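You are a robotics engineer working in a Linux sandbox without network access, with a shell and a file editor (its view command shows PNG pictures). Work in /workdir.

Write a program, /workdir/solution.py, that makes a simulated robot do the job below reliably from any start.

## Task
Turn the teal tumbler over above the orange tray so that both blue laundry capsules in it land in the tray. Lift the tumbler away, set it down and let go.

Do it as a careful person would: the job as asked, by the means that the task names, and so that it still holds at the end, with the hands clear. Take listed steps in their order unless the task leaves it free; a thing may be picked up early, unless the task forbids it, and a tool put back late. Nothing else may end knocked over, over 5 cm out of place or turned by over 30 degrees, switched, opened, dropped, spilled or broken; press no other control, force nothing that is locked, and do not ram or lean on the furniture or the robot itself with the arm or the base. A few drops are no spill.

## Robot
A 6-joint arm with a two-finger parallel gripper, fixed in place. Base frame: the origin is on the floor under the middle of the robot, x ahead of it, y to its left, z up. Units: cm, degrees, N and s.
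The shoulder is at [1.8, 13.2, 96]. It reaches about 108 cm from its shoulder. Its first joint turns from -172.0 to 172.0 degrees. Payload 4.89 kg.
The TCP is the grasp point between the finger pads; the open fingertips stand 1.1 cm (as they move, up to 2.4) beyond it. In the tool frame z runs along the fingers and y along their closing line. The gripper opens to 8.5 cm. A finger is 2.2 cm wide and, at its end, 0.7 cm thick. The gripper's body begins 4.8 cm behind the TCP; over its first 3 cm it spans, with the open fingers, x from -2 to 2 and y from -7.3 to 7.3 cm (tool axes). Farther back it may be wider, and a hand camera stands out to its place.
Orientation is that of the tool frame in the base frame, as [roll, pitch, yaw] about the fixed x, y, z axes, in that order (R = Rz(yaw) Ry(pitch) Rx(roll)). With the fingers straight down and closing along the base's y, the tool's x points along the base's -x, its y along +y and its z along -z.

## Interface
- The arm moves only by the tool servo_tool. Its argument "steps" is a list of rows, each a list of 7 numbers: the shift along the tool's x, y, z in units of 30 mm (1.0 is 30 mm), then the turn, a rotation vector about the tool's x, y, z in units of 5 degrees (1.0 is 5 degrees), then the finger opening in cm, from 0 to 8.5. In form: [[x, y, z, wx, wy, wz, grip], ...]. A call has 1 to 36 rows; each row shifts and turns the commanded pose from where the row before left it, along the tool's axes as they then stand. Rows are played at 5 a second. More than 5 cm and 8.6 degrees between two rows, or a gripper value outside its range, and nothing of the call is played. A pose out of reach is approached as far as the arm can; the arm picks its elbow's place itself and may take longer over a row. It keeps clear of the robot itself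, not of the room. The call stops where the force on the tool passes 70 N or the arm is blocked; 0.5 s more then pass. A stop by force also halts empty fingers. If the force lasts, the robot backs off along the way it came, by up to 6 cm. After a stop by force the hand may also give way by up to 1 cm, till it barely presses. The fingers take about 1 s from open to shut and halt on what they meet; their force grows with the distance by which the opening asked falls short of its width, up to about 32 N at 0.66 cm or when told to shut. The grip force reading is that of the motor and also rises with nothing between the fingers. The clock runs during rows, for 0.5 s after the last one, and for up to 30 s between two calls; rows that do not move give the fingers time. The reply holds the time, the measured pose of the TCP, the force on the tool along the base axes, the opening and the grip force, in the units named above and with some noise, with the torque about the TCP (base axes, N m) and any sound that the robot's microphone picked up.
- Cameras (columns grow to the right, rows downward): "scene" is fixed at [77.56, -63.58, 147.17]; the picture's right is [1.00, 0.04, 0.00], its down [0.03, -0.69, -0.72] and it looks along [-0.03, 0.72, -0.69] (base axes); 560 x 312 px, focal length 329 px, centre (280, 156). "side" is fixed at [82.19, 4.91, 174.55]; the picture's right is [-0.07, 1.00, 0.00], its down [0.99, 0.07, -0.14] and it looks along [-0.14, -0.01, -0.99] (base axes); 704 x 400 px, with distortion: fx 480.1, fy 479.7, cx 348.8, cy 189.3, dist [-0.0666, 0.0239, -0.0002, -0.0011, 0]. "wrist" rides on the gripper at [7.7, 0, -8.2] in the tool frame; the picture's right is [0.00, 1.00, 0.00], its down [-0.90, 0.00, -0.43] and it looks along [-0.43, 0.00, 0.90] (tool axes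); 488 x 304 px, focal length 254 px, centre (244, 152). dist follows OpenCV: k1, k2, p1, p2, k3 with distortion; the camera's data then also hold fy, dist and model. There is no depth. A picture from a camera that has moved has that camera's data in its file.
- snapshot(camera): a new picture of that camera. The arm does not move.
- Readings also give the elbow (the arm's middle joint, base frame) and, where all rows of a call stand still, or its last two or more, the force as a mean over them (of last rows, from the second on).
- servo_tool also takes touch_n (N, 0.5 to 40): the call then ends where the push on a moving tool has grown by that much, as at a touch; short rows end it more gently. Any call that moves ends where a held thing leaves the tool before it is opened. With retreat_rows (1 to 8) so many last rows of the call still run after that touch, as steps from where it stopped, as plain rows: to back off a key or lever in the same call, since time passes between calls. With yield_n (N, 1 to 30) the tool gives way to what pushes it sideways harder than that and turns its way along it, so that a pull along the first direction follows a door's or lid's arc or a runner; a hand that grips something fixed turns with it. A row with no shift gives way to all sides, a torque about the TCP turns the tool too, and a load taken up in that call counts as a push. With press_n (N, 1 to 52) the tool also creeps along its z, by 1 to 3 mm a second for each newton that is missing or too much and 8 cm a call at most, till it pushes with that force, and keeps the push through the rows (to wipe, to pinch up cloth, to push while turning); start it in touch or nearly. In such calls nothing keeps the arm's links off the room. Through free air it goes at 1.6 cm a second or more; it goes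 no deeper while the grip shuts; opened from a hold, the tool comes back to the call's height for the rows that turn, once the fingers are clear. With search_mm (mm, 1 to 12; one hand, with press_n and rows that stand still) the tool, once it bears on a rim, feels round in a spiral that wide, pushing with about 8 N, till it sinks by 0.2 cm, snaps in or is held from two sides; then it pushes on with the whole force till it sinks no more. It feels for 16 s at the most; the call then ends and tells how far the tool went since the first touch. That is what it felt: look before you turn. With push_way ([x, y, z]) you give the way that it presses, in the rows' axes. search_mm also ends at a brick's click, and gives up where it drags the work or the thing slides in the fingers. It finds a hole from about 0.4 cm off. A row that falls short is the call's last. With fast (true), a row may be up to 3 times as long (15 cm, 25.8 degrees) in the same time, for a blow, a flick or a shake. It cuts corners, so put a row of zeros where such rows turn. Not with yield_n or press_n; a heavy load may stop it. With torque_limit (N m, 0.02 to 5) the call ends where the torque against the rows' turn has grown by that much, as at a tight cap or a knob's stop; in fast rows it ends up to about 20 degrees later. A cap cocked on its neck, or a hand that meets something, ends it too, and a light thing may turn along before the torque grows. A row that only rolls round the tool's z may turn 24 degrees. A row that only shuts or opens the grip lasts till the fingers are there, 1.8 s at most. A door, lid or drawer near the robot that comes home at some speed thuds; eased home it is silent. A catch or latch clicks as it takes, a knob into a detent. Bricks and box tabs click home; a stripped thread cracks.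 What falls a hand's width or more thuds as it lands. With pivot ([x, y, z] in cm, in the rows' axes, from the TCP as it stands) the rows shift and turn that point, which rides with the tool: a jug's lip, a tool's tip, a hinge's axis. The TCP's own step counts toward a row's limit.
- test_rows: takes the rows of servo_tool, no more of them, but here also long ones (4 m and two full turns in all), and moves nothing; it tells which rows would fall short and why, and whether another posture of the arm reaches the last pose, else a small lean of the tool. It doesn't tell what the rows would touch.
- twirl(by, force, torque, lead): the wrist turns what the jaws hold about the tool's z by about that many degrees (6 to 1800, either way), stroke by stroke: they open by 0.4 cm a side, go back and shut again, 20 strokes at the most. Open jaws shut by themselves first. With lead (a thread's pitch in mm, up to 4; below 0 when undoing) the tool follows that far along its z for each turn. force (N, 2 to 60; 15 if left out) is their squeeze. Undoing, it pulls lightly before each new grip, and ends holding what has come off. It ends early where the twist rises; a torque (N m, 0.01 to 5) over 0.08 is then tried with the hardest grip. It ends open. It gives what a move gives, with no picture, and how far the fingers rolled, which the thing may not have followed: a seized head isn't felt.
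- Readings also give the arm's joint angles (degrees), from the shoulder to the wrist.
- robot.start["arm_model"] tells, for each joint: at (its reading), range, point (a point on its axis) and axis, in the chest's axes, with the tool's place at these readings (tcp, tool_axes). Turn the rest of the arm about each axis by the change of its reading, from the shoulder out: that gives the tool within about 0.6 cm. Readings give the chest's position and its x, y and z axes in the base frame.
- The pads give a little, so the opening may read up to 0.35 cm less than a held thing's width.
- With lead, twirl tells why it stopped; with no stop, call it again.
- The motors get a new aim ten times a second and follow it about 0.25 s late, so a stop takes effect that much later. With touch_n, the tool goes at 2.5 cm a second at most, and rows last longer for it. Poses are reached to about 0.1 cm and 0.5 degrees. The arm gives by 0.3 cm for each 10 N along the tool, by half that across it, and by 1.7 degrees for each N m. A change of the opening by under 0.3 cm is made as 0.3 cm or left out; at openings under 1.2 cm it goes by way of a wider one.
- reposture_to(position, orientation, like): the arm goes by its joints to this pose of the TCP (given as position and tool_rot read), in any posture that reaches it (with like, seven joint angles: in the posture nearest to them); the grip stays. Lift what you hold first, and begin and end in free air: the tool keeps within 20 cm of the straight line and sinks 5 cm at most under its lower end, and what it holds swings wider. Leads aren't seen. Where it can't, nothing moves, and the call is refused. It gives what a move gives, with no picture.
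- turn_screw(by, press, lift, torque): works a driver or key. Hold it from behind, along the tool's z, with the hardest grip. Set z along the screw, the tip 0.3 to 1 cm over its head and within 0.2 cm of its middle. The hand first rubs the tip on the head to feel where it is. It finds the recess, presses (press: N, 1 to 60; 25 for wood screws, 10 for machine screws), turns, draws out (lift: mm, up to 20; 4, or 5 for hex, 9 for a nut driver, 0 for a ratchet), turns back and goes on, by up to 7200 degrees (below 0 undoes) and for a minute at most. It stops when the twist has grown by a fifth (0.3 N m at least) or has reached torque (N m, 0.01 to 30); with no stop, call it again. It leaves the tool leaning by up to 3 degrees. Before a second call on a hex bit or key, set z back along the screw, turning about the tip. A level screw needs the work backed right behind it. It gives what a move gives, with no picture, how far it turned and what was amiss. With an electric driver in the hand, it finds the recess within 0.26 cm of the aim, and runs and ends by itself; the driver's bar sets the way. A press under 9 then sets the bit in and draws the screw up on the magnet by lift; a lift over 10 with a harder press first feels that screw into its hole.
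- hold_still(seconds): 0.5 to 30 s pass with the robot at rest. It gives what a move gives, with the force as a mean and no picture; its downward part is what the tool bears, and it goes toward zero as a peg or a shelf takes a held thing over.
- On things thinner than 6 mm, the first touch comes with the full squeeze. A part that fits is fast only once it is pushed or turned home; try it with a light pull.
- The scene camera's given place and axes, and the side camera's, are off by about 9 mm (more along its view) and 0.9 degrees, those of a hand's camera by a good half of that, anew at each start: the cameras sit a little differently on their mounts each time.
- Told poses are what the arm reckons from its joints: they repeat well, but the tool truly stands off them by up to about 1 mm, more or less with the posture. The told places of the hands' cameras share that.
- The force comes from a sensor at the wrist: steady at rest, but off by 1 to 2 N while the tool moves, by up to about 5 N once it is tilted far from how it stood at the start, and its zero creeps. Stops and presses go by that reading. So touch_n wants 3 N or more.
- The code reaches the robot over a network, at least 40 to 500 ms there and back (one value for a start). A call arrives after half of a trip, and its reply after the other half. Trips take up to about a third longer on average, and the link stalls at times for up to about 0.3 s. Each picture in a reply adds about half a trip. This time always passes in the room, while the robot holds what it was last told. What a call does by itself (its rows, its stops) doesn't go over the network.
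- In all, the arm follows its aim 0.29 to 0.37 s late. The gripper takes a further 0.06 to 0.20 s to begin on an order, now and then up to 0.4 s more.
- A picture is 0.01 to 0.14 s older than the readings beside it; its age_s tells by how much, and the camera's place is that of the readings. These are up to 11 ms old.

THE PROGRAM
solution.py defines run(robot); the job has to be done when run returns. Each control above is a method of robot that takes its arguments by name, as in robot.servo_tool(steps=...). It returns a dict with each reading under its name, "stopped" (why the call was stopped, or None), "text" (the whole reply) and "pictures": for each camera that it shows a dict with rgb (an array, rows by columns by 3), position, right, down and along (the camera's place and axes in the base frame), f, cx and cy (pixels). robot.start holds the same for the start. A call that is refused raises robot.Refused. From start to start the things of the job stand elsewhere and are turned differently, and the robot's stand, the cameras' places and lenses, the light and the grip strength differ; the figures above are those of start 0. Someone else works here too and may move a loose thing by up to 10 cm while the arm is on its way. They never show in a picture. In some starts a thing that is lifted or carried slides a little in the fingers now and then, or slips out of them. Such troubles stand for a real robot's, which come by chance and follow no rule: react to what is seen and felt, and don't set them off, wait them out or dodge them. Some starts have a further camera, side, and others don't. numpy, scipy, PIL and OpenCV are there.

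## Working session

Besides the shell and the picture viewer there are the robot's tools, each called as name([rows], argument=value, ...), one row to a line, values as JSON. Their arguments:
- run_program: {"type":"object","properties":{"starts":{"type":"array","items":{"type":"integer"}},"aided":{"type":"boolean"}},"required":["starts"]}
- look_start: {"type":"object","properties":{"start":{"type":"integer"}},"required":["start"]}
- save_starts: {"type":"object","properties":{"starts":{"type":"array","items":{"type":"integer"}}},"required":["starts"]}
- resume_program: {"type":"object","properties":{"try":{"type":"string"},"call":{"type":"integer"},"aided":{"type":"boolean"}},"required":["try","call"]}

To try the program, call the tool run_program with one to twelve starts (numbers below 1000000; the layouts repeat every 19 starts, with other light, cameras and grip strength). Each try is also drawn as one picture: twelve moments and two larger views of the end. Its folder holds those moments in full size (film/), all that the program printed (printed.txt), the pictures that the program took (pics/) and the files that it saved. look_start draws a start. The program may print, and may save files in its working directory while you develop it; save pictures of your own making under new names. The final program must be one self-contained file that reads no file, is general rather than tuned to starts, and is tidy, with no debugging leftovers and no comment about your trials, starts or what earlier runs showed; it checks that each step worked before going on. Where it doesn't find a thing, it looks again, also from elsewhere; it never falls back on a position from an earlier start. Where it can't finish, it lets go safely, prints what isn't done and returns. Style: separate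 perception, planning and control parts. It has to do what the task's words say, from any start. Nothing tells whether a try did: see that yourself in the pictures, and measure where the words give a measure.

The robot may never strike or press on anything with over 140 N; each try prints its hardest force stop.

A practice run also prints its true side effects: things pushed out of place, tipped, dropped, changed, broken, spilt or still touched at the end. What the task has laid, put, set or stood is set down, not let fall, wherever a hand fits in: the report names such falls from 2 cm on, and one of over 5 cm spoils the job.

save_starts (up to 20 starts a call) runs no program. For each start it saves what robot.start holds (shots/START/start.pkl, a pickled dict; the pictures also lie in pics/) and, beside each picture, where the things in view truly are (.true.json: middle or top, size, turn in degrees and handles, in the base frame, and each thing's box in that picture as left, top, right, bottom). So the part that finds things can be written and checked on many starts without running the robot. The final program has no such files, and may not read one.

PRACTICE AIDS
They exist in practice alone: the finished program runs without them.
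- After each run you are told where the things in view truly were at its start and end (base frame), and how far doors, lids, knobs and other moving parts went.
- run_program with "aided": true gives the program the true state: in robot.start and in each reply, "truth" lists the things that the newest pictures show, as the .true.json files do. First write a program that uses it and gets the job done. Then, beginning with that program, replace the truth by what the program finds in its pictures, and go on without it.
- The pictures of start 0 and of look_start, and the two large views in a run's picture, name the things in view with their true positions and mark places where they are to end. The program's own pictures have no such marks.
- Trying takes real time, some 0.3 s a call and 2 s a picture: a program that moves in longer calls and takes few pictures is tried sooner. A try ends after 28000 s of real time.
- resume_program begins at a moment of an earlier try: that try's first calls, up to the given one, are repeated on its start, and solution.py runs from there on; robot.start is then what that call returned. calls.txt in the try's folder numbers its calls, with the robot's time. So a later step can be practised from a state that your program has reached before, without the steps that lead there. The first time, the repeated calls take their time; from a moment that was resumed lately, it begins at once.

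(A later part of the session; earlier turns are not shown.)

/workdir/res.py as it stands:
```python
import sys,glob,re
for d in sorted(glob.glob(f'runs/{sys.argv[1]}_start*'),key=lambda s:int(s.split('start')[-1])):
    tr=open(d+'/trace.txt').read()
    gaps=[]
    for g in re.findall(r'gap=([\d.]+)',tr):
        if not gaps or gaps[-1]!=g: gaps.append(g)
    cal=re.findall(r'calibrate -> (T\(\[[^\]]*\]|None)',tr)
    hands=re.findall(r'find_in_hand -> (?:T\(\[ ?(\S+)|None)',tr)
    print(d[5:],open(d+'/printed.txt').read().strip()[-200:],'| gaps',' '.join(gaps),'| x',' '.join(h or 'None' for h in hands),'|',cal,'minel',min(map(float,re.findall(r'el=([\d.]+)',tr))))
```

```bash
cd /workdir && ls runs/004_start11 runs/004_start11/film && cat runs/004_start11/trace.txt | cut -c1-230
```

```text
runs/004_start11:
calls.txt
film
film.png
log.pkl
pics
printed.txt
solution.py
trace.txt

runs/004_start11/film:
00_0s.png
01_6s.png
02_6s.png
03_16s.png
04_22s.png
05_29s.png
06_29s.png
07_38s.png
08_46s.png
09_54s.png
10_59s.png
11_63s.png
      find_tray -> Tray([89.17 -5.97 62.97],-0.8) (0.18s)
      find_tumbler -> T([ 92.58 -32.2   69.27],[0. 0. 1.]) (0.02s)
1 servo get_ready t=2.4 [50.17, -14.61, 105.97] F=[0.3, 0.0, -0.1] gap=8.51 0.2 el=106.9 q6=-35.3  
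2 repos get_ready t=6.1 [62.15, -14.74, 100.01] F=[-2.3, -1.5, -0.9] gap=8.51 0.0 el=109.1 q6=-24.2  
3 snaps survey wrist
4 snaps survey scene
5 snaps survey side
      find_tray -> Tray([88.78 -5.15 65.49],-0.5) (0.07s)
      find_tumbler -> T([ 93.47 -32.41  70.42],[0. 0. 1.]) (0.01s)
      plan_stand -> T([-1.38 -0.    0.24],[ 0.985  0.    -0.174]) P([ 93.5 -32.4  71.8],[ 0.97 -0.17 -0.17]) (0.08s)
6 servo pick_up/measure t=9.4 [79.73, -29.92, 84.45] F=[-2.6, -1.5, -1.7] gap=8.51 0.1 el=83.9 q6=-52.2  
7 snaps pick_up/measure wrist
      find_tumbler -> T([ 93.4  -31.85  70.66],[0. 0. 1.]) (0.01s)
8 servo pick_up/measure t=12.3 [79.69, -30.0, 84.37] F=[-2.9, -1.2, -2.1] gap=8.51 0.1 el=83.9 q6=27.5  
9 snaps pick_up/measure wrist
      find_tumbler -> T([ 92.82 -32.19  70.  ],[0. 0. 1.]) (0.01s)
10 servo pick_up/measure t=14.5 [82.68, -30.43, 77.38] F=[-3.3, -0.8, -1.5] gap=8.51 0.0 el=84.6 q6=-6.2  
11 snaps pick_up/measure wrist
      find_tumbler -> T([ 93.04 -32.13  70.36],[0. 0. 1.]) (0.01s)
      calibrate -> T([ 93.43 -31.5   69.96],[0. 0. 1.]) Tray([88.91 -4.32 65.06],-0.5) {'scene': '[ 0.41 -0.26 -1.68 -0.54  0.2  -0.36]', 'side': '[-0.36  0.07  0.09  0.6   0.06  0.28]', 'wrist': '[-0.55  0.14  0.45 -0.03 -0.31  0
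      plan_stand -> T([-1.38 -0.    0.24],[ 0.985  0.    -0.174]) P([ 93.4 -31.5  71.4],[ 0.97 -0.17 -0.17]) (0.07s)
12 servo pick_up/reach_round t=16.2 [80.79, -29.28, 73.61] F=[-3.0, -1.0, -2.1] gap=8.51 0.1 el=89.3 q6=-5.9  
13 snaps pick_up/reach_round wrist
14 snaps pick_up/reach_round scene
15 snaps pick_up/reach_round side
      follow_tray -> Tray([88.82 -4.16 65.01],-1.3) (0.06s)
      find_tumbler -> T([ 93.34 -31.5   70.02],[0. 0. 1.]) (0.01s)
      plan_stand -> T([-1.38 -0.    0.24],[ 0.985  0.    -0.174]) P([ 93.3 -31.5  71.4],[ 0.97 -0.17 -0.17]) (0.07s)
16 servo pick_up/reach_round t=18.0 [86.58, -30.3, 72.66] F=[-2.9, -1.4, -2.0] gap=8.51 0.1 el=77.0 q6=-5.3  
17 snaps pick_up/reach_round wrist
      find_tumbler -> T([ 93.36 -31.52  70.01],[0. 0. 1.]) (0.01s)
18 servo pick_up/reach_round t=19.3 [87.51, -30.46, 72.4] F=[-2.9, -1.1, -2.0] gap=8.51 0.1 el=74.8 q6=-4.7  
19 servo pick_up/reach_round t=22.4 [93.4, -31.46, 71.45] F=[-3.5, -1.3, -1.9] gap=8.51 0.0 el=59.7 q6=-4.2  
20 snaps pick_up/reach_round wrist
      find_in_hand -> T([-1.5   0.06  0.25],[ 0.982 -0.    -0.188]) (0.02s)
21 servo pick_up t=24.3 [93.39, -31.49, 71.45] F=[-3.3, -1.1, -1.6] gap=7.03 25.8 el=59.6 q6=-4.3  
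22 servo pour/carry_to t=25.5 [93.37, -31.51, 73.41] F=[-2.7, -1.3, -3.5] gap=7.03 25.7 el=60.4 q6=-4.3  
23 snaps pour/carry_to/look_in_hand wrist
      find_in_hand -> T([-1.51 -0.1   0.29],[ 0.983  0.001 -0.183]) (0.02s)
24 servo pour/carry_to t=29.0 [88.9, -9.37, 77.19] F=[-3.2, -1.5, -2.3] gap=6.92 26.4 el=84.9 q6=-4.1  
25 snaps pour/carry_to/look_in_hand wrist
      find_in_hand -> T([-1.48 -0.04  0.38],[ 0.985  0.004 -0.174]) (0.02s)
26 snaps pour wrist
27 snaps pour scene
28 snaps pour side
      follow_tray -> Tray([88.69 -4.4  65.  ],0.5) (0.07s)
29 servo pour t=33.9 [88.73, -9.39, 76.25] F=[-2.1, -1.1, -2.7] gap=6.92 25.8 el=71.7 q6=-93.9  
30 servo pour t=38.3 [88.76, -9.34, 77.75] F=[-2.2, -0.8, -2.2] gap=6.92 25.5 el=78.2 q6=-137.5  
31 servo pour t=40.6 [88.78, -9.34, 85.48] F=[-3.8, -1.3, -2.8] gap=6.92 25.5 el=92.7 q6=-166.8  
32 servo pour t=46.1 [88.81, -9.32, 77.31] F=[-2.9, -1.2, -1.8] gap=6.92 25.9 el=85.1 q6=-4.2  
33 snaps pour/look_in_hand wrist
      find_in_hand -> T([-1.43 -0.02  0.41],[ 0.984  0.005 -0.177]) (0.02s)
34 snaps put_back wrist
35 snaps put_back scene
36 snaps put_back side
      follow_tray -> Tray([88.71 -4.4  65.  ],0.3) (0.07s)
      plan_stand -> T([-1.43 -0.02  0.41],[ 0.984  0.005 -0.177]) P([ 93.3 -31.5  71.4],[ 0.97 -0.17 -0.18]) (0.01s)
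37 servo put_back/carry_to t=50.0 [93.19, -31.55, 73.3] F=[-3.6, -1.2, -2.5] gap=6.84 26.0 el=60.8 q6=-4.7  
38 snaps put_back/carry_to/look_in_hand wrist
      find_in_hand -> T([-1.02 -0.07  0.3 ],[ 0.984  0.005 -0.181]) (0.03s)
      plan_stand -> T([-1.02 -0.07  0.3 ],[ 0.984  0.005 -0.181]) P([ 93.3 -31.5  71. ],[ 0.97 -0.17 -0.18]) (0.01s)
39 servo put_back t=51.3 [93.37, -31.55, 72.26] F=[-2.9, -1.1, -2.2] gap=6.84 25.9 el=59.6 q6=-5.2  
40 servo put_back t=53.8 [93.32, -31.53, 71.04] F=[-2.7, -0.7, -0.3] gap=6.84 26.0 el=59.4 q6=-4.7 stopped in row 10: the force on the tool changed by as much as was asked; the commanded pose now lies on the row's line, as far alo
41 snaps put_back/look_in_hand wrist
      find_in_hand -> T([-1.05 -0.06  0.34],[ 0.983  0.006 -0.185]) (0.02s)
42 servo put_back/draw_back t=55.7 [93.32, -31.53, 71.04] F=[-3.2, -1.4, -1.5] gap=8.51 0.1 el=59.4 q6=-4.7  
43 servo put_back/draw_back t=58.9 [84.58, -29.95, 81.67] F=[-3.2, -1.2, -2.2] gap=8.51 0.0 el=82.6 q6=-5.5  
44 servo check t=60.2 [86.59, -30.38, 88.02] F=[-2.9, -1.3, -2.0] gap=8.51 0.1 el=65.3 q6=-12.2  
45 snaps check wrist
      find_tumbler -> T([ 93.4  -31.48  69.99],[0. 0. 1.]) (0.01s)
      holds_capsule -> False (0.00s)
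46 servo check t=62.9 [74.81, -4.28, 92.96] F=[-2.4, -1.4, -1.9] gap=8.51 0.1 el=96.9 q6=-11.0  
47 snaps check wrist
      count_capsules -> 2 (0.00s)
```

View /workdir/runs/004_start11/film.png

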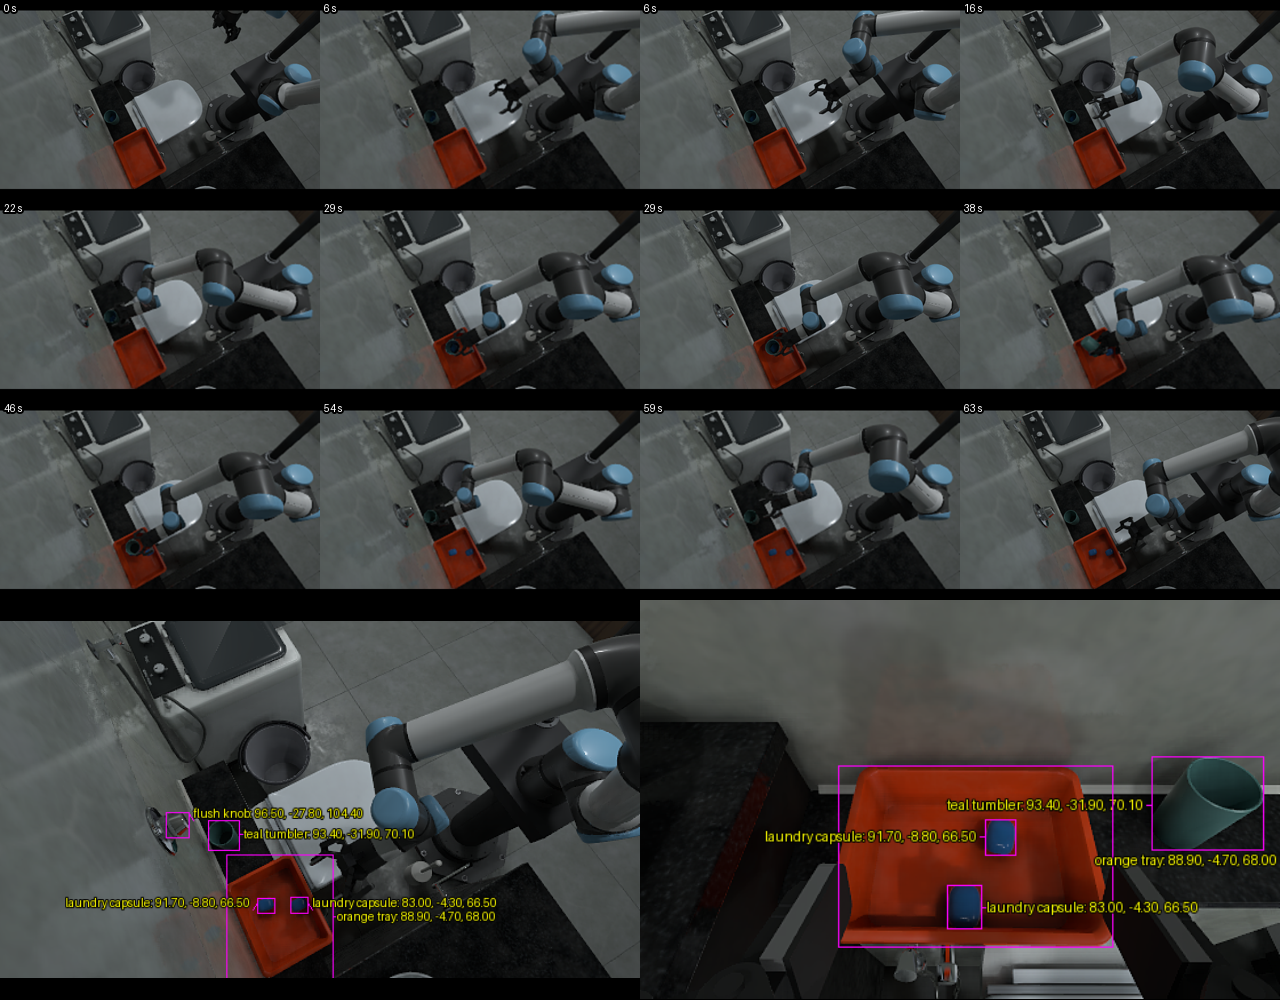

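run_program(starts=[19,20,21,22,23,24,25,26,27,28,29,30])

```text
start 19: the program ran to its end; ended at 65 s after 47 calls; force stops 0; side effects: none; picture: runs/005_start19/film.png
truly, at the start (base frame, cm): teal tumbler middle [89.3, -23.1, 70.1], turned -11.0 degrees; orange tray middle [89.0, 0.2, 68.0], turned -91.0 degrees; laundry capsule middle [89.3, -23.1, 68.5], turned -11.0 degrees
truly, at the end (base frame, cm): teal tumbler middle [89.2, -23.1, 70.1], turned -11.0 degrees; orange tray middle [88.9, 0.3, 68.0], turned -91.0 degrees; laundry capsule middle [83.9, 9.5, 66.5], turned -6.0 degrees; laundry capsule middle [93.8, 8.2, 66.5], turned 145.0 degrees; flush knob middle [96.5, -22.8, 104.4], slid to -0.0 (shut 0.0, open 0.8)
truly, parts that move: flush knob slides from 0 (shut) to 8 (open) mm: -0 at the start, -0 to -0 on the way, -0 at the end; toilet lid turns from 0 (shut) to 98 (open) degrees: -0 at the start, -0 to -0 on the way, -0 at the end; toilet seat turns from 0 (shut) to 96 (open) degrees: -0 at the start, -0 to -0 on the way, -0 at the end; angle valve knob turns from 0 (shut) to 90 (open) degrees: 0 at the start, 0 to 0 on the way, 0 at the end
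Done: 2 capsules lie in the tray and the tumbler stands in its place.

start 20: the program ran to its end; ended at 75 s after 47 calls; force stops 0; side effects: none; picture: runs/005_start20/film.png
truly, at the start (base frame, cm): teal tumbler middle [92.9, -31.2, 70.1], turned -72.0 degrees; orange tray middle [89.0, 5.2, 68.0], turned -91.0 degrees; laundry capsule middle [92.9, -31.2, 68.5], turned -72.0 degrees
truly, at the end (base frame, cm): teal tumbler middle [92.8, -31.3, 70.1], turned -72.0 degrees; orange tray middle [88.9, 5.2, 68.0], turned -91.0 degrees; laundry capsule middle [84.0, 9.5, 66.5], turned 94.0 degrees; laundry capsule middle [88.8, 10.6, 66.5], turned 11.0 degrees; flush knob middle [96.5, -17.8, 104.4], slid to -0.0 (shut 0.0, open 0.8)
truly, parts that move: flush knob slides from 0 (shut) to 8 (open) mm: -0 at the start, -0 to -0 on the way, -0 at the end; toilet lid turns from 0 (shut) to 98 (open) degrees: -0 at the start, -0 to -0 on the way, -0 at the end; toilet seat turns from 0 (shut) to 96 (open) degrees: -0 at the start, -0 to -0 on the way, -0 at the end; angle valve knob turns from 0 (shut) to 90 (open) degrees: 0 at the start, 0 to 0 on the way, 0 at the end
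Done: 2 capsules lie in the tray and the tumbler stands in its place.

start 21: the program ran to its end; ended at 74 s after 47 calls; force stops 0; side effects: none; picture: runs/005_start21/film.png
truly, at the start (base frame, cm): teal tumbler middle [92.9, -30.1, 70.1], turned 121.0 degrees; orange tray middle [93.9, -4.7, 68.0], turned -91.0 degrees; laundry capsule middle [92.9, -30.1, 68.5], turned 121.0 degrees
truly, at the end (base frame, cm): teal tumbler middle [92.8, -30.2, 70.1], turned 121.0 degrees; orange tray middle [93.9, -4.7, 68.0], turned -91.0 degrees; laundry capsule middle [98.4, 3.1, 66.5], turned -116.0 degrees; laundry capsule middle [96.3, -10.3, 66.5], turned -31.0 degrees; flush knob middle [101.5, -27.8, 104.4], slid to -0.0 (shut 0.0, open 0.8)
truly, parts that move: flush knob slides from 0 (shut) to 8 (open) mm: -0 at the start, -0 to -0 on the way, -0 at the end; toilet lid turns from 0 (shut) to 98 (open) degrees: -0 at the start, -0 to -0 on the way, -0 at the end; toilet seat turns from 0 (shut) to 96 (open) degrees: -0 at the start, -0 to -0 on the way, -0 at the end; angle valve knob turns from 0 (shut) to 90 (open) degrees: 0 at the start, 0 to 0 on the way, 0 at the end
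Done: 2 capsules lie in the tray and the tumbler stands in its place.

start 22: the program ran to its end; ended at 72 s after 47 calls; force stops 0; side effects: none; picture: runs/005_start22/film.png
truly, at the start (base frame, cm): teal tumbler middle [91.5, -25.0, 70.1], turned -90.0 degrees; orange tray middle [88.9, 5.3, 68.0], turned -91.0 degrees; laundry capsule middle [91.5, -25.0, 68.5], turned -90.0 degrees
truly, at the end (base frame, cm): teal tumbler middle [91.5, -24.9, 70.1], turned -87.0 degrees; orange tray middle [88.9, 5.3, 68.0], turned -91.0 degrees; laundry capsule middle [83.3, 12.5, 66.5], turned 127.0 degrees; laundry capsule middle [88.7, 4.5, 66.5], turned 97.0 degrees; flush knob middle [96.5, -17.8, 104.4], slid to -0.0 (shut 0.0, open 0.8)
truly, parts that move: flush knob slides from 0 (shut) to 8 (open) mm: -0 at the start, -0 to -0 on the way, -0 at the end; toilet lid turns from 0 (shut) to 98 (open) degrees: -0 at the start, -0 to -0 on the way, -0 at the end; toilet seat turns from 0 (shut) to 96 (open) degrees: -0 at the start, -0 to -0 on the way, -0 at the end; angle valve knob turns from 0 (shut) to 90 (open) degrees: 0 at the start, 0 to 0 on the way, 0 at the end; hand spray lever turns from 0 (shut) to 8 (open) degrees: -0 at the start, -0 to -0 on the way, -0 at the end
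Done: 2 capsules lie in the tray and the tumbler stands in its place.

start 23: the program ran to its end; ended at 80 s after 47 calls; force stops 0; side effects: none; picture: runs/005_start23/film.png
truly, at the start (base frame, cm): teal tumbler middle [84.2, -24.5, 70.1], turned 128.0 degrees; orange tray middle [84.0, 10.2, 68.0], turned -91.0 degrees; laundry capsule middle [84.2, -24.5, 68.5], turned 128.0 degrees
truly, at the end (base frame, cm): teal tumbler middle [84.0, -24.6, 70.1], turned 119.0 degrees; orange tray middle [84.0, 10.2, 68.0], turned -91.0 degrees; laundry capsule middle [86.2, 9.0, 66.5], turned -99.0 degrees; laundry capsule middle [81.9, 6.2, 66.5], turned 59.0 degrees; flush knob middle [91.5, -12.8, 104.4], slid to -0.0 (shut 0.0, open 0.8)
truly, parts that move: flush knob slides from 0 (shut) to 8 (open) mm: -0 at the start, -0 to -0 on the way, -0 at the end; toilet lid turns from 0 (shut) to 98 (open) degrees: -0 at the start, -0 to -0 on the way, -0 at the end; toilet seat turns from 0 (shut) to 96 (open) degrees: -0 at the start, -0 to -0 on the way, -0 at the end; angle valve knob turns from 0 (shut) to 90 (open) degrees: 0 at the start, 0 to 0 on the way, 0 at the end
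Done: 2 capsules lie in the tray and the tumbler stands in its place.

start 24: the program ran to its end; ended at 67 s after 47 calls; force stops 0; side effects: none; picture: runs/005_start24/film.png
truly, at the start (base frame, cm): teal tumbler middle [89.6, -38.2, 70.1], turned 16.0 degrees; orange tray middle [83.9, 10.3, 68.0], turned -91.0 degrees; laundry capsule middle [89.6, -38.2, 68.5], turned 17.0 degrees; flush knob middle [91.5, -12.8, 104.4], slid to -0.0 (shut 0.0, open 0.8)
truly, at the end (base frame, cm): teal tumbler middle [89.4, -38.1, 70.1], turned 16.0 degrees; orange tray middle [83.9, 10.3, 68.0], turned -91.0 degrees; laundry capsule middle [80.8, 13.5, 66.5], turned -100.0 degrees; laundry capsule middle [80.0, 18.4, 66.5], turned -162.0 degrees; flush knob middle [91.5, -12.8, 104.4], slid to -0.0 (shut 0.0, open 0.8)
truly, parts that move: flush knob slides from 0 (shut) to 8 (open) mm: -0 at the start, -0 to -0 on the way, -0 at the end; washer inlet knob turns from 0 (shut) to 90 (open) degrees: 0 at the start, 0 to 0 on the way, 0 at the end; angle valve knob turns from 0 (shut) to 90 (open) degrees: 0 at the start, 0 to 0 on the way, 0 at the end
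Done: 2 capsules lie in the tray and the tumbler stands in its place.

start 25: the program ran to its end; ended at 66 s after 47 calls; force stops 0; side effects: none; picture: runs/005_start25/film.png
truly, at the start (base frame, cm): teal tumbler middle [91.1, -26.8, 70.1], turned 86.0 degrees; orange tray middle [88.9, 10.3, 68.0], turned -91.0 degrees; laundry capsule middle [91.1, -26.8, 68.5], turned 86.0 degrees
truly, at the end (base frame, cm): teal tumbler middle [90.9, -26.8, 70.1], turned 91.0 degrees; orange tray middle [88.9, 10.2, 68.0], turned -90.0 degrees; laundry capsule middle [83.0, 13.3, 66.5], turned -140.0 degrees; laundry capsule middle [87.8, 14.1, 66.5], turned 100.0 degrees; flush knob middle [96.5, -12.8, 104.4], slid to -0.0 (shut 0.0, open 0.8)
truly, parts that move: flush knob slides from 0 (shut) to 8 (open) mm: -0 at the start, -0 to -0 on the way, -0 at the end; toilet lid turns from 0 (shut) to 98 (open) degrees: -0 at the start, -0 to -0 on the way, -0 at the end; toilet seat turns from 0 (shut) to 96 (open) degrees: -0 at the start, -0 to -0 on the way, -0 at the end; angle valve knob turns from 0 (shut) to 90 (open) degrees: 0 at the start, 0 to 0 on the way, 0 at the end
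Done: 2 capsules lie in the tray and the tumbler stands in its place.

start 26: the program ran to its end; ended at 75 s after 47 calls; force stops 0; side effects: none; picture: runs/005_start26/film.png
truly, at the start (base frame, cm): teal tumbler middle [89.5, -28.4, 70.1], turned 151.0 degrees; orange tray middle [89.0, 5.2, 68.0], turned -91.0 degrees; laundry capsule middle [89.5, -28.4, 68.5], turned 151.0 degrees
truly, at the end (base frame, cm): teal tumbler middle [89.4, -28.4, 70.1], turned 150.0 degrees; orange tray middle [88.9, 5.2, 68.0], turned -91.0 degrees; laundry capsule middle [89.2, -1.3, 66.5], turned 161.0 degrees; laundry capsule middle [84.6, 14.1, 66.5], turned 164.0 degrees; flush knob middle [96.5, -17.8, 104.4], slid to -0.0 (shut 0.0, open 0.8)
truly, parts that move: flush knob slides from 0 (shut) to 8 (open) mm: -0 at the start, -0 to -0 on the way, -0 at the end; toilet lid turns from 0 (shut) to 98 (open) degrees: -0 at the start, -0 to -0 on the way, -0 at the end; toilet seat turns from 0 (shut) to 96 (open) degrees: -0 at the start, -0 to -0 on the way, -0 at the end; angle valve knob turns from 0 (shut) to 90 (open) degrees: 0 at the start, 0 to 0 on the way, 0 at the end
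Done: 2 capsules lie in the tray and the tumbler stands in its place.

start 27: the program ran to its end; ended at 78 s after 47 calls; force stops 0; side effects: none; picture: runs/005_start27/film.png
truly, at the start (base frame, cm): teal tumbler middle [92.1, -29.3, 70.1], turned 99.0 degrees; orange tray middle [93.9, 10.3, 68.0], turned -91.0 degrees; laundry capsule middle [92.1, -29.3, 68.5], turned 99.0 degrees
truly, at the end (base frame, cm): teal tumbler middle [91.9, -29.2, 70.1], turned 99.0 degrees; orange tray middle [93.9, 10.3, 68.0], turned -91.0 degrees; laundry capsule middle [97.9, 16.8, 66.5], turned -155.0 degrees; laundry capsule middle [90.5, 13.2, 66.5], turned -59.0 degrees; flush knob middle [101.5, -12.8, 104.4], slid to -0.0 (shut 0.0, open 0.8)
truly, parts that move: flush knob slides from 0 (shut) to 8 (open) mm: -0 at the start, -0 to -0 on the way, -0 at the end; toilet lid turns from 0 (shut) to 98 (open) degrees: -0 at the start, -0 to -0 on the way, -0 at the end; toilet seat turns from 0 (shut) to 96 (open) degrees: -0 at the start, -0 to -0 on the way, -0 at the end; angle valve knob turns from 0 (shut) to 90 (open) degrees: 0 at the start, 0 to 0 on the way, 0 at the end
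Done: 2 capsules lie in the tray and the tumbler stands in its place.

start 28: the program ran to its end; ended at 70 s after 47 calls; force stops 0; side effects: none; picture: runs/005_start28/film.png
truly, at the start (base frame, cm): teal tumbler middle [94.5, -27.1, 70.1], turned 29.0 degrees; orange tray middle [88.9, -4.8, 68.0], turned -91.0 degrees; laundry capsule middle [94.5, -27.1, 68.5], turned 29.0 degrees; flush knob middle [96.5, -27.8, 104.4], slid to -0.0 (shut 0.0, open 0.8)
truly, at the end (base frame, cm): teal tumbler middle [94.3, -27.1, 70.1], turned 30.0 degrees; orange tray middle [88.9, -4.8, 68.0], turned -91.0 degrees; laundry capsule middle [88.8, -9.6, 66.5], turned 83.0 degrees; laundry capsule middle [85.4, -11.9, 66.5], turned 120.0 degrees; flush knob middle [96.5, -27.8, 104.4], slid to -0.0 (shut 0.0, open 0.8)
truly, parts that move: flush knob slides from 0 (shut) to 8 (open) mm: -0 at the start, -0 to -0 on the way, -0 at the end; angle valve knob turns from 0 (shut) to 90 (open) degrees: 0 at the start, 0 to 0 on the way, 0 at the end; toilet lid turns from 0 (shut) to 98 (open) degrees: -0 at the start, -0 to -0 on the way, -0 at the end; toilet seat turns from 0 (shut) to 96 (open) degrees: -0 at the start, -0 to -0 on the way, -0 at the end
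Done: 2 capsules lie in the tray and the tumbler stands in its place.

start 29: the program ran to its end; ended at 76 s after 47 calls; force stops 0; side effects: none; picture: runs/005_start29/film.png
truly, at the start (base frame, cm): teal tumbler middle [101.3, -32.5, 70.1], turned -173.0 degrees; orange tray middle [99.0, 10.2, 68.0], turned -91.0 degrees; laundry capsule middle [101.3, -32.5, 68.5], turned -173.0 degrees
truly, at the end (base frame, cm): teal tumbler middle [101.0, -32.5, 70.1], turned -173.0 degrees; orange tray middle [99.0, 10.2, 68.0], turned -91.0 degrees; laundry capsule middle [102.5, 17.7, 66.5], turned -179.0 degrees; laundry capsule middle [93.4, 8.2, 66.5], turned -12.0 degrees; flush knob middle [106.5, -12.8, 104.4], slid to -0.0 (shut 0.0, open 0.8)
truly, parts that move: flush knob slides from 0 (shut) to 8 (open) mm: -0 at the start, -0 to -0 on the way, -0 at the end; washer inlet knob turns from 0 (shut) to 90 (open) degrees: 0 at the start, 0 to 0 on the way, 0 at the end; toilet lid turns from 0 (shut) to 98 (open) degrees: -0 at the start, -0 to -0 on the way, -0 at the end; toilet seat turns from 0 (shut) to 96 (open) degrees: -0 at the start, -0 to -0 on the way, -0 at the end; angle valve knob turns from 0 (shut) to 90 (open) degrees: 0 at the start, 0 to 0 on the way, 0 at the end
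Done: 2 capsules lie in the tray and the tumbler stands in its place.

start 30: the program ran to its end; ended at 66 s after 47 calls; force stops 0; side effects: none; picture: runs/005_start30/film.png
truly, at the start (base frame, cm): teal tumbler middle [93.4, -31.9, 70.1], turned 22.0 degrees; orange tray middle [88.9, -4.8, 68.0], turned -91.0 degrees; laundry capsule middle [93.4, -31.9, 68.5], turned 22.0 degrees
truly, at the end (base frame, cm): teal tumbler middle [93.4, -31.9, 70.1], turned 16.0 degrees; orange tray middle [88.9, -4.8, 68.0], turned -91.0 degrees; laundry capsule middle [88.5, -7.9, 66.5], turned -102.0 degrees; laundry capsule middle [84.5, 2.6, 66.5], turned 112.0 degrees; flush knob middle [96.5, -27.8, 104.4], slid to -0.0 (shut 0.0, open 0.8)
truly, parts that move: flush knob slides from 0 (shut) to 8 (open) mm: -0 at the start, -0 to -0 on the way, -0 at the end; angle valve knob turns from 0 (shut) to 90 (open) degrees: 0 at the start, 0 to 0 on the way, 0 at the end; toilet lid turns from 0 (shut) to 98 (open) degrees: -0 at the start, -0 to -0 on the way, -0 at the end; toilet seat turns from 0 (shut) to 96 (open) degrees: -0 at the start, -0 to -0 on the way, -0 at the end
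Done: 2 capsules lie in the tray and the tumbler stands in its place.
```

```bash
cd /workdir && python3 res.py 005 | sed 's/Done: 2 capsules lie in the tray and the tumbler stands in its place./OK/' && cat runs/005_start23/trace.txt | cut -c1-200 | sed -n 28,75p
```

```text
005_start19 OK | gaps 8.5 7.03 7.0 8.5 | x -1.45 -1.48 -1.53 -1.54 -1.51 -1.5 | ['T([ 89.58 -23.08  70.06]'] minel 70.8
005_start20 OK | gaps 8.53 7.06 8.5 | x -1.42 -1.43 -1.48 -1.48 -1.44 -1.48 | ['T([ 92.97 -31.23  70.07]'] minel 60.5
005_start21 OK | gaps 8.52 6.92 8.52 | x -1.44 -1.42 -1.48 -1.42 -1.47 -1.45 | ['T([ 93.01 -30.22  70.09]'] minel 58.0
005_start22 OK | gaps 8.51 6.92 6.89 6.75 8.51 | x -1.48 -1.42 -1.5 -0.67 -0.68 -0.64 | ['T([ 91.66 -24.69  70.07]'] minel 68.2
005_start23 OK | gaps 8.51 7.03 7.07 7.03 6.99 6.85 6.77 6.73 8.47 | x -1.47 -1.91 -1.98 -1.34 -0.7 -0.33 | ['T([ 84.31 -24.62  70.13]'] minel 79.9
005_start24 OK | gaps 8.51 6.88 6.8 6.63 8.51 | x -1.41 -1.46 -0.8 0.45 0.47 0.47 | ['T([ 89.75 -38.17  70.04]'] minel 59.4
005_start25 OK | gaps 8.53 6.99 7.05 6.96 8.53 | x -1.45 -1.84 -1.87 -1.82 -1.81 -1.8 | ['T([ 91.14 -26.8   70.2 ]'] minel 68.9
005_start26 OK | gaps 8.52 7.0 8.52 | x -1.47 -1.47 -1.52 -1.54 -1.42 -1.49 | ['T([ 89.46 -28.49  70.08]'] minel 70.9
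005_start27 OK | gaps 8.53 6.98 8.53 | x -1.35 -1.39 -1.38 -1.37 -1.42 -1.37 | ['T([ 91.84 -29.21  70.06]'] minel 57.7
005_start28 OK | gaps 8.53 6.84 6.79 8.47 | x -1.47 -1.48 -1.45 -1.06 -1.08 -1.06 | ['T([ 94.46 -26.85  70.05]'] minel 53.2
005_start29 OK | gaps 8.52 7.05 8.52 | x -1.4 -1.43 -1.46 -1.42 -1.41 -1.43 | ['T([101.23 -32.52  70.12]'] minel 31.3
005_start30 OK | gaps 8.53 7.01 6.97 6.85 8.53 | x -1.45 -1.5 -1.48 -1.38 -1.03 -1.02 | ['T([ 93.53 -31.88  70.13]'] minel 58.6
      plan_stand -> T([-1.38 -0.    0.24],[ 0.985  0.    -0.174]) P([ 84.3 -24.6  71.5],[ 0.97 -0.17 -0.17]) (0.08s)
16 servo pick_up/reach_round t=22.7 [77.56, -23.36, 72.78] F=[2.1, 0.3, 2.0] gap=8.51 0.0 el=99.6 q6=-4.9  
17 snaps pick_up/reach_round wrist
      find_tumbler -> T([ 84.39 -24.59  70.05],[0. 0. 1.]) (0.01s)
18 servo pick_up/reach_round t=24.6 [78.55, -23.58, 72.46] F=[1.8, -0.3, 1.7] gap=8.51 0.1 el=97.6 q6=-4.8  
19 servo pick_up/reach_round t=28.0 [84.38, -24.58, 71.47] F=[1.8, 0.3, 1.5] gap=8.51 0.2 el=85.9 q6=-4.7  
20 snaps pick_up/reach_round wrist
      find_in_hand -> T([-1.47 -0.03  0.39],[ 0.982  0.007 -0.191]) (0.02s)
21 servo pick_up t=30.5 [84.36, -24.59, 71.5] F=[1.4, 0.0, 2.1] gap=7.03 36.6 el=85.9 q6=-4.7  
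22 servo pour/carry_to t=31.9 [84.37, -24.61, 73.29] F=[1.7, -0.6, 0.4] gap=7.07 24.2 el=86.5 q6=-4.7  
23 snaps pour/carry_to/look_in_hand wrist
      find_in_hand -> T([-1.91 -0.01  0.47],[ 0.982  0.    -0.188]) (0.02s)
24 servo pour/carry_to t=36.9 [84.32, 5.06, 77.16] F=[1.9, -0.4, 0.5] gap=7.03 36.7 el=95.1 q6=-1.6  
25 snaps pour/carry_to/look_in_hand wrist
      find_in_hand -> T([-1.98  0.03  0.38],[ 0.978 -0.003 -0.21 ]) (0.03s)
26 snaps pour wrist
27 snaps pour scene
28 snaps pour side
      follow_tray -> Tray([84.25 10.01 64.91],0.1) (0.08s)
29 servo pour t=43.7 [84.4, 5.06, 76.03] F=[1.1, 0.1, -0.2] gap=7.03 36.6 el=79.9 q6=-86.1  
30 servo pour t=48.3 [84.3, 5.03, 77.96] F=[1.8, 0.6, -0.2] gap=6.99 36.9 el=87.7 q6=-131.9  
31 servo pour t=50.9 [84.31, 5.01, 85.77] F=[2.7, -0.4, 1.4] gap=6.99 36.8 el=101.9 q6=-168.1  
32 servo pour t=56.5 [84.44, 5.1, 76.85] F=[1.3, -0.3, 1.5] gap=6.85 36.8 el=94.3 q6=-2.0  
33 snaps pour/look_in_hand wrist
      find_in_hand -> T([-1.34  0.04  0.44],[ 0.978  0.001 -0.207]) (0.02s)
34 snaps put_back wrist
35 snaps put_back scene
36 snaps put_back side
      follow_tray -> Tray([84.24 10.   64.9 ],0.0) (0.09s)
      plan_stand -> T([-1.34  0.04  0.44],[ 0.978  0.001 -0.207]) P([ 84.2 -24.5  71.5],[ 0.96 -0.17 -0.21]) (0.01s)
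37 servo put_back/carry_to t=63.0 [84.06, -24.49, 73.11] F=[1.5, 0.2, 1.6] gap=6.77 36.7 el=86.3 q6=-5.0  
38 snaps put_back/carry_to/look_in_hand wrist
      find_in_hand -> T([-0.7  -0.01  0.28],[ 0.978  0.002 -0.209]) (0.02s)
      plan_stand -> T([-0.7  -0.01  0.28],[ 0.978  0.002 -0.209]) P([ 84.2 -24.6  70.9],[ 0.96 -0.17 -0.21]) (0.01s)
39 servo put_back t=65.0 [84.15, -24.62, 72.04] F=[2.3, 0.0, 1.2] gap=6.73 36.9 el=85.7 q6=-5.2  
40 servo put_back t=68.2 [84.21, -24.63, 70.34] F=[1.9, -0.1, 2.1] gap=6.73 37.0 el=85.0 q6=-5.6 stopped in row 11: the force on the tool changed by as much as was asked; the commanded pose now lies o
41 snaps put_back/look_in_hand wrist
      find_in_hand -> T([-0.33 -0.02  0.2 ],[ 0.978  0.    -0.211]) (0.02s)
42 servo put_back/draw_back t=70.7 [84.2, -24.63, 70.35] F=[1.4, 0.0, 2.2] gap=8.47 0.1 el=85.0 q6=-5.6  
43 servo put_back/draw_back t=74.1 [75.46, -23.07, 81.19] F=[1.8, -0.2, 1.2] gap=8.47 0.2 el=103.9 q6=-6.7  
44 servo check t=75.7 [77.5, -23.73, 88.0] F=[0.9, 0.3, 0.9] gap=8.47 0.1 el=89.8 q6=-13.0  
45 snaps check wrist
      find_tumbler -> T([ 84.11 -24.7   70.42],[0. 0. 1.]) (0.01s)
      holds_capsule -> False (0.00s)
46 servo check t=79.2 [70.27, 10.03, 93.08] F=[0.5, -0.8, 0.2] gap=8.47 0.0 el=103.4 q6=-2.2  
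47 snaps check wrist
      count_capsules -> 2 (0.00s)
```

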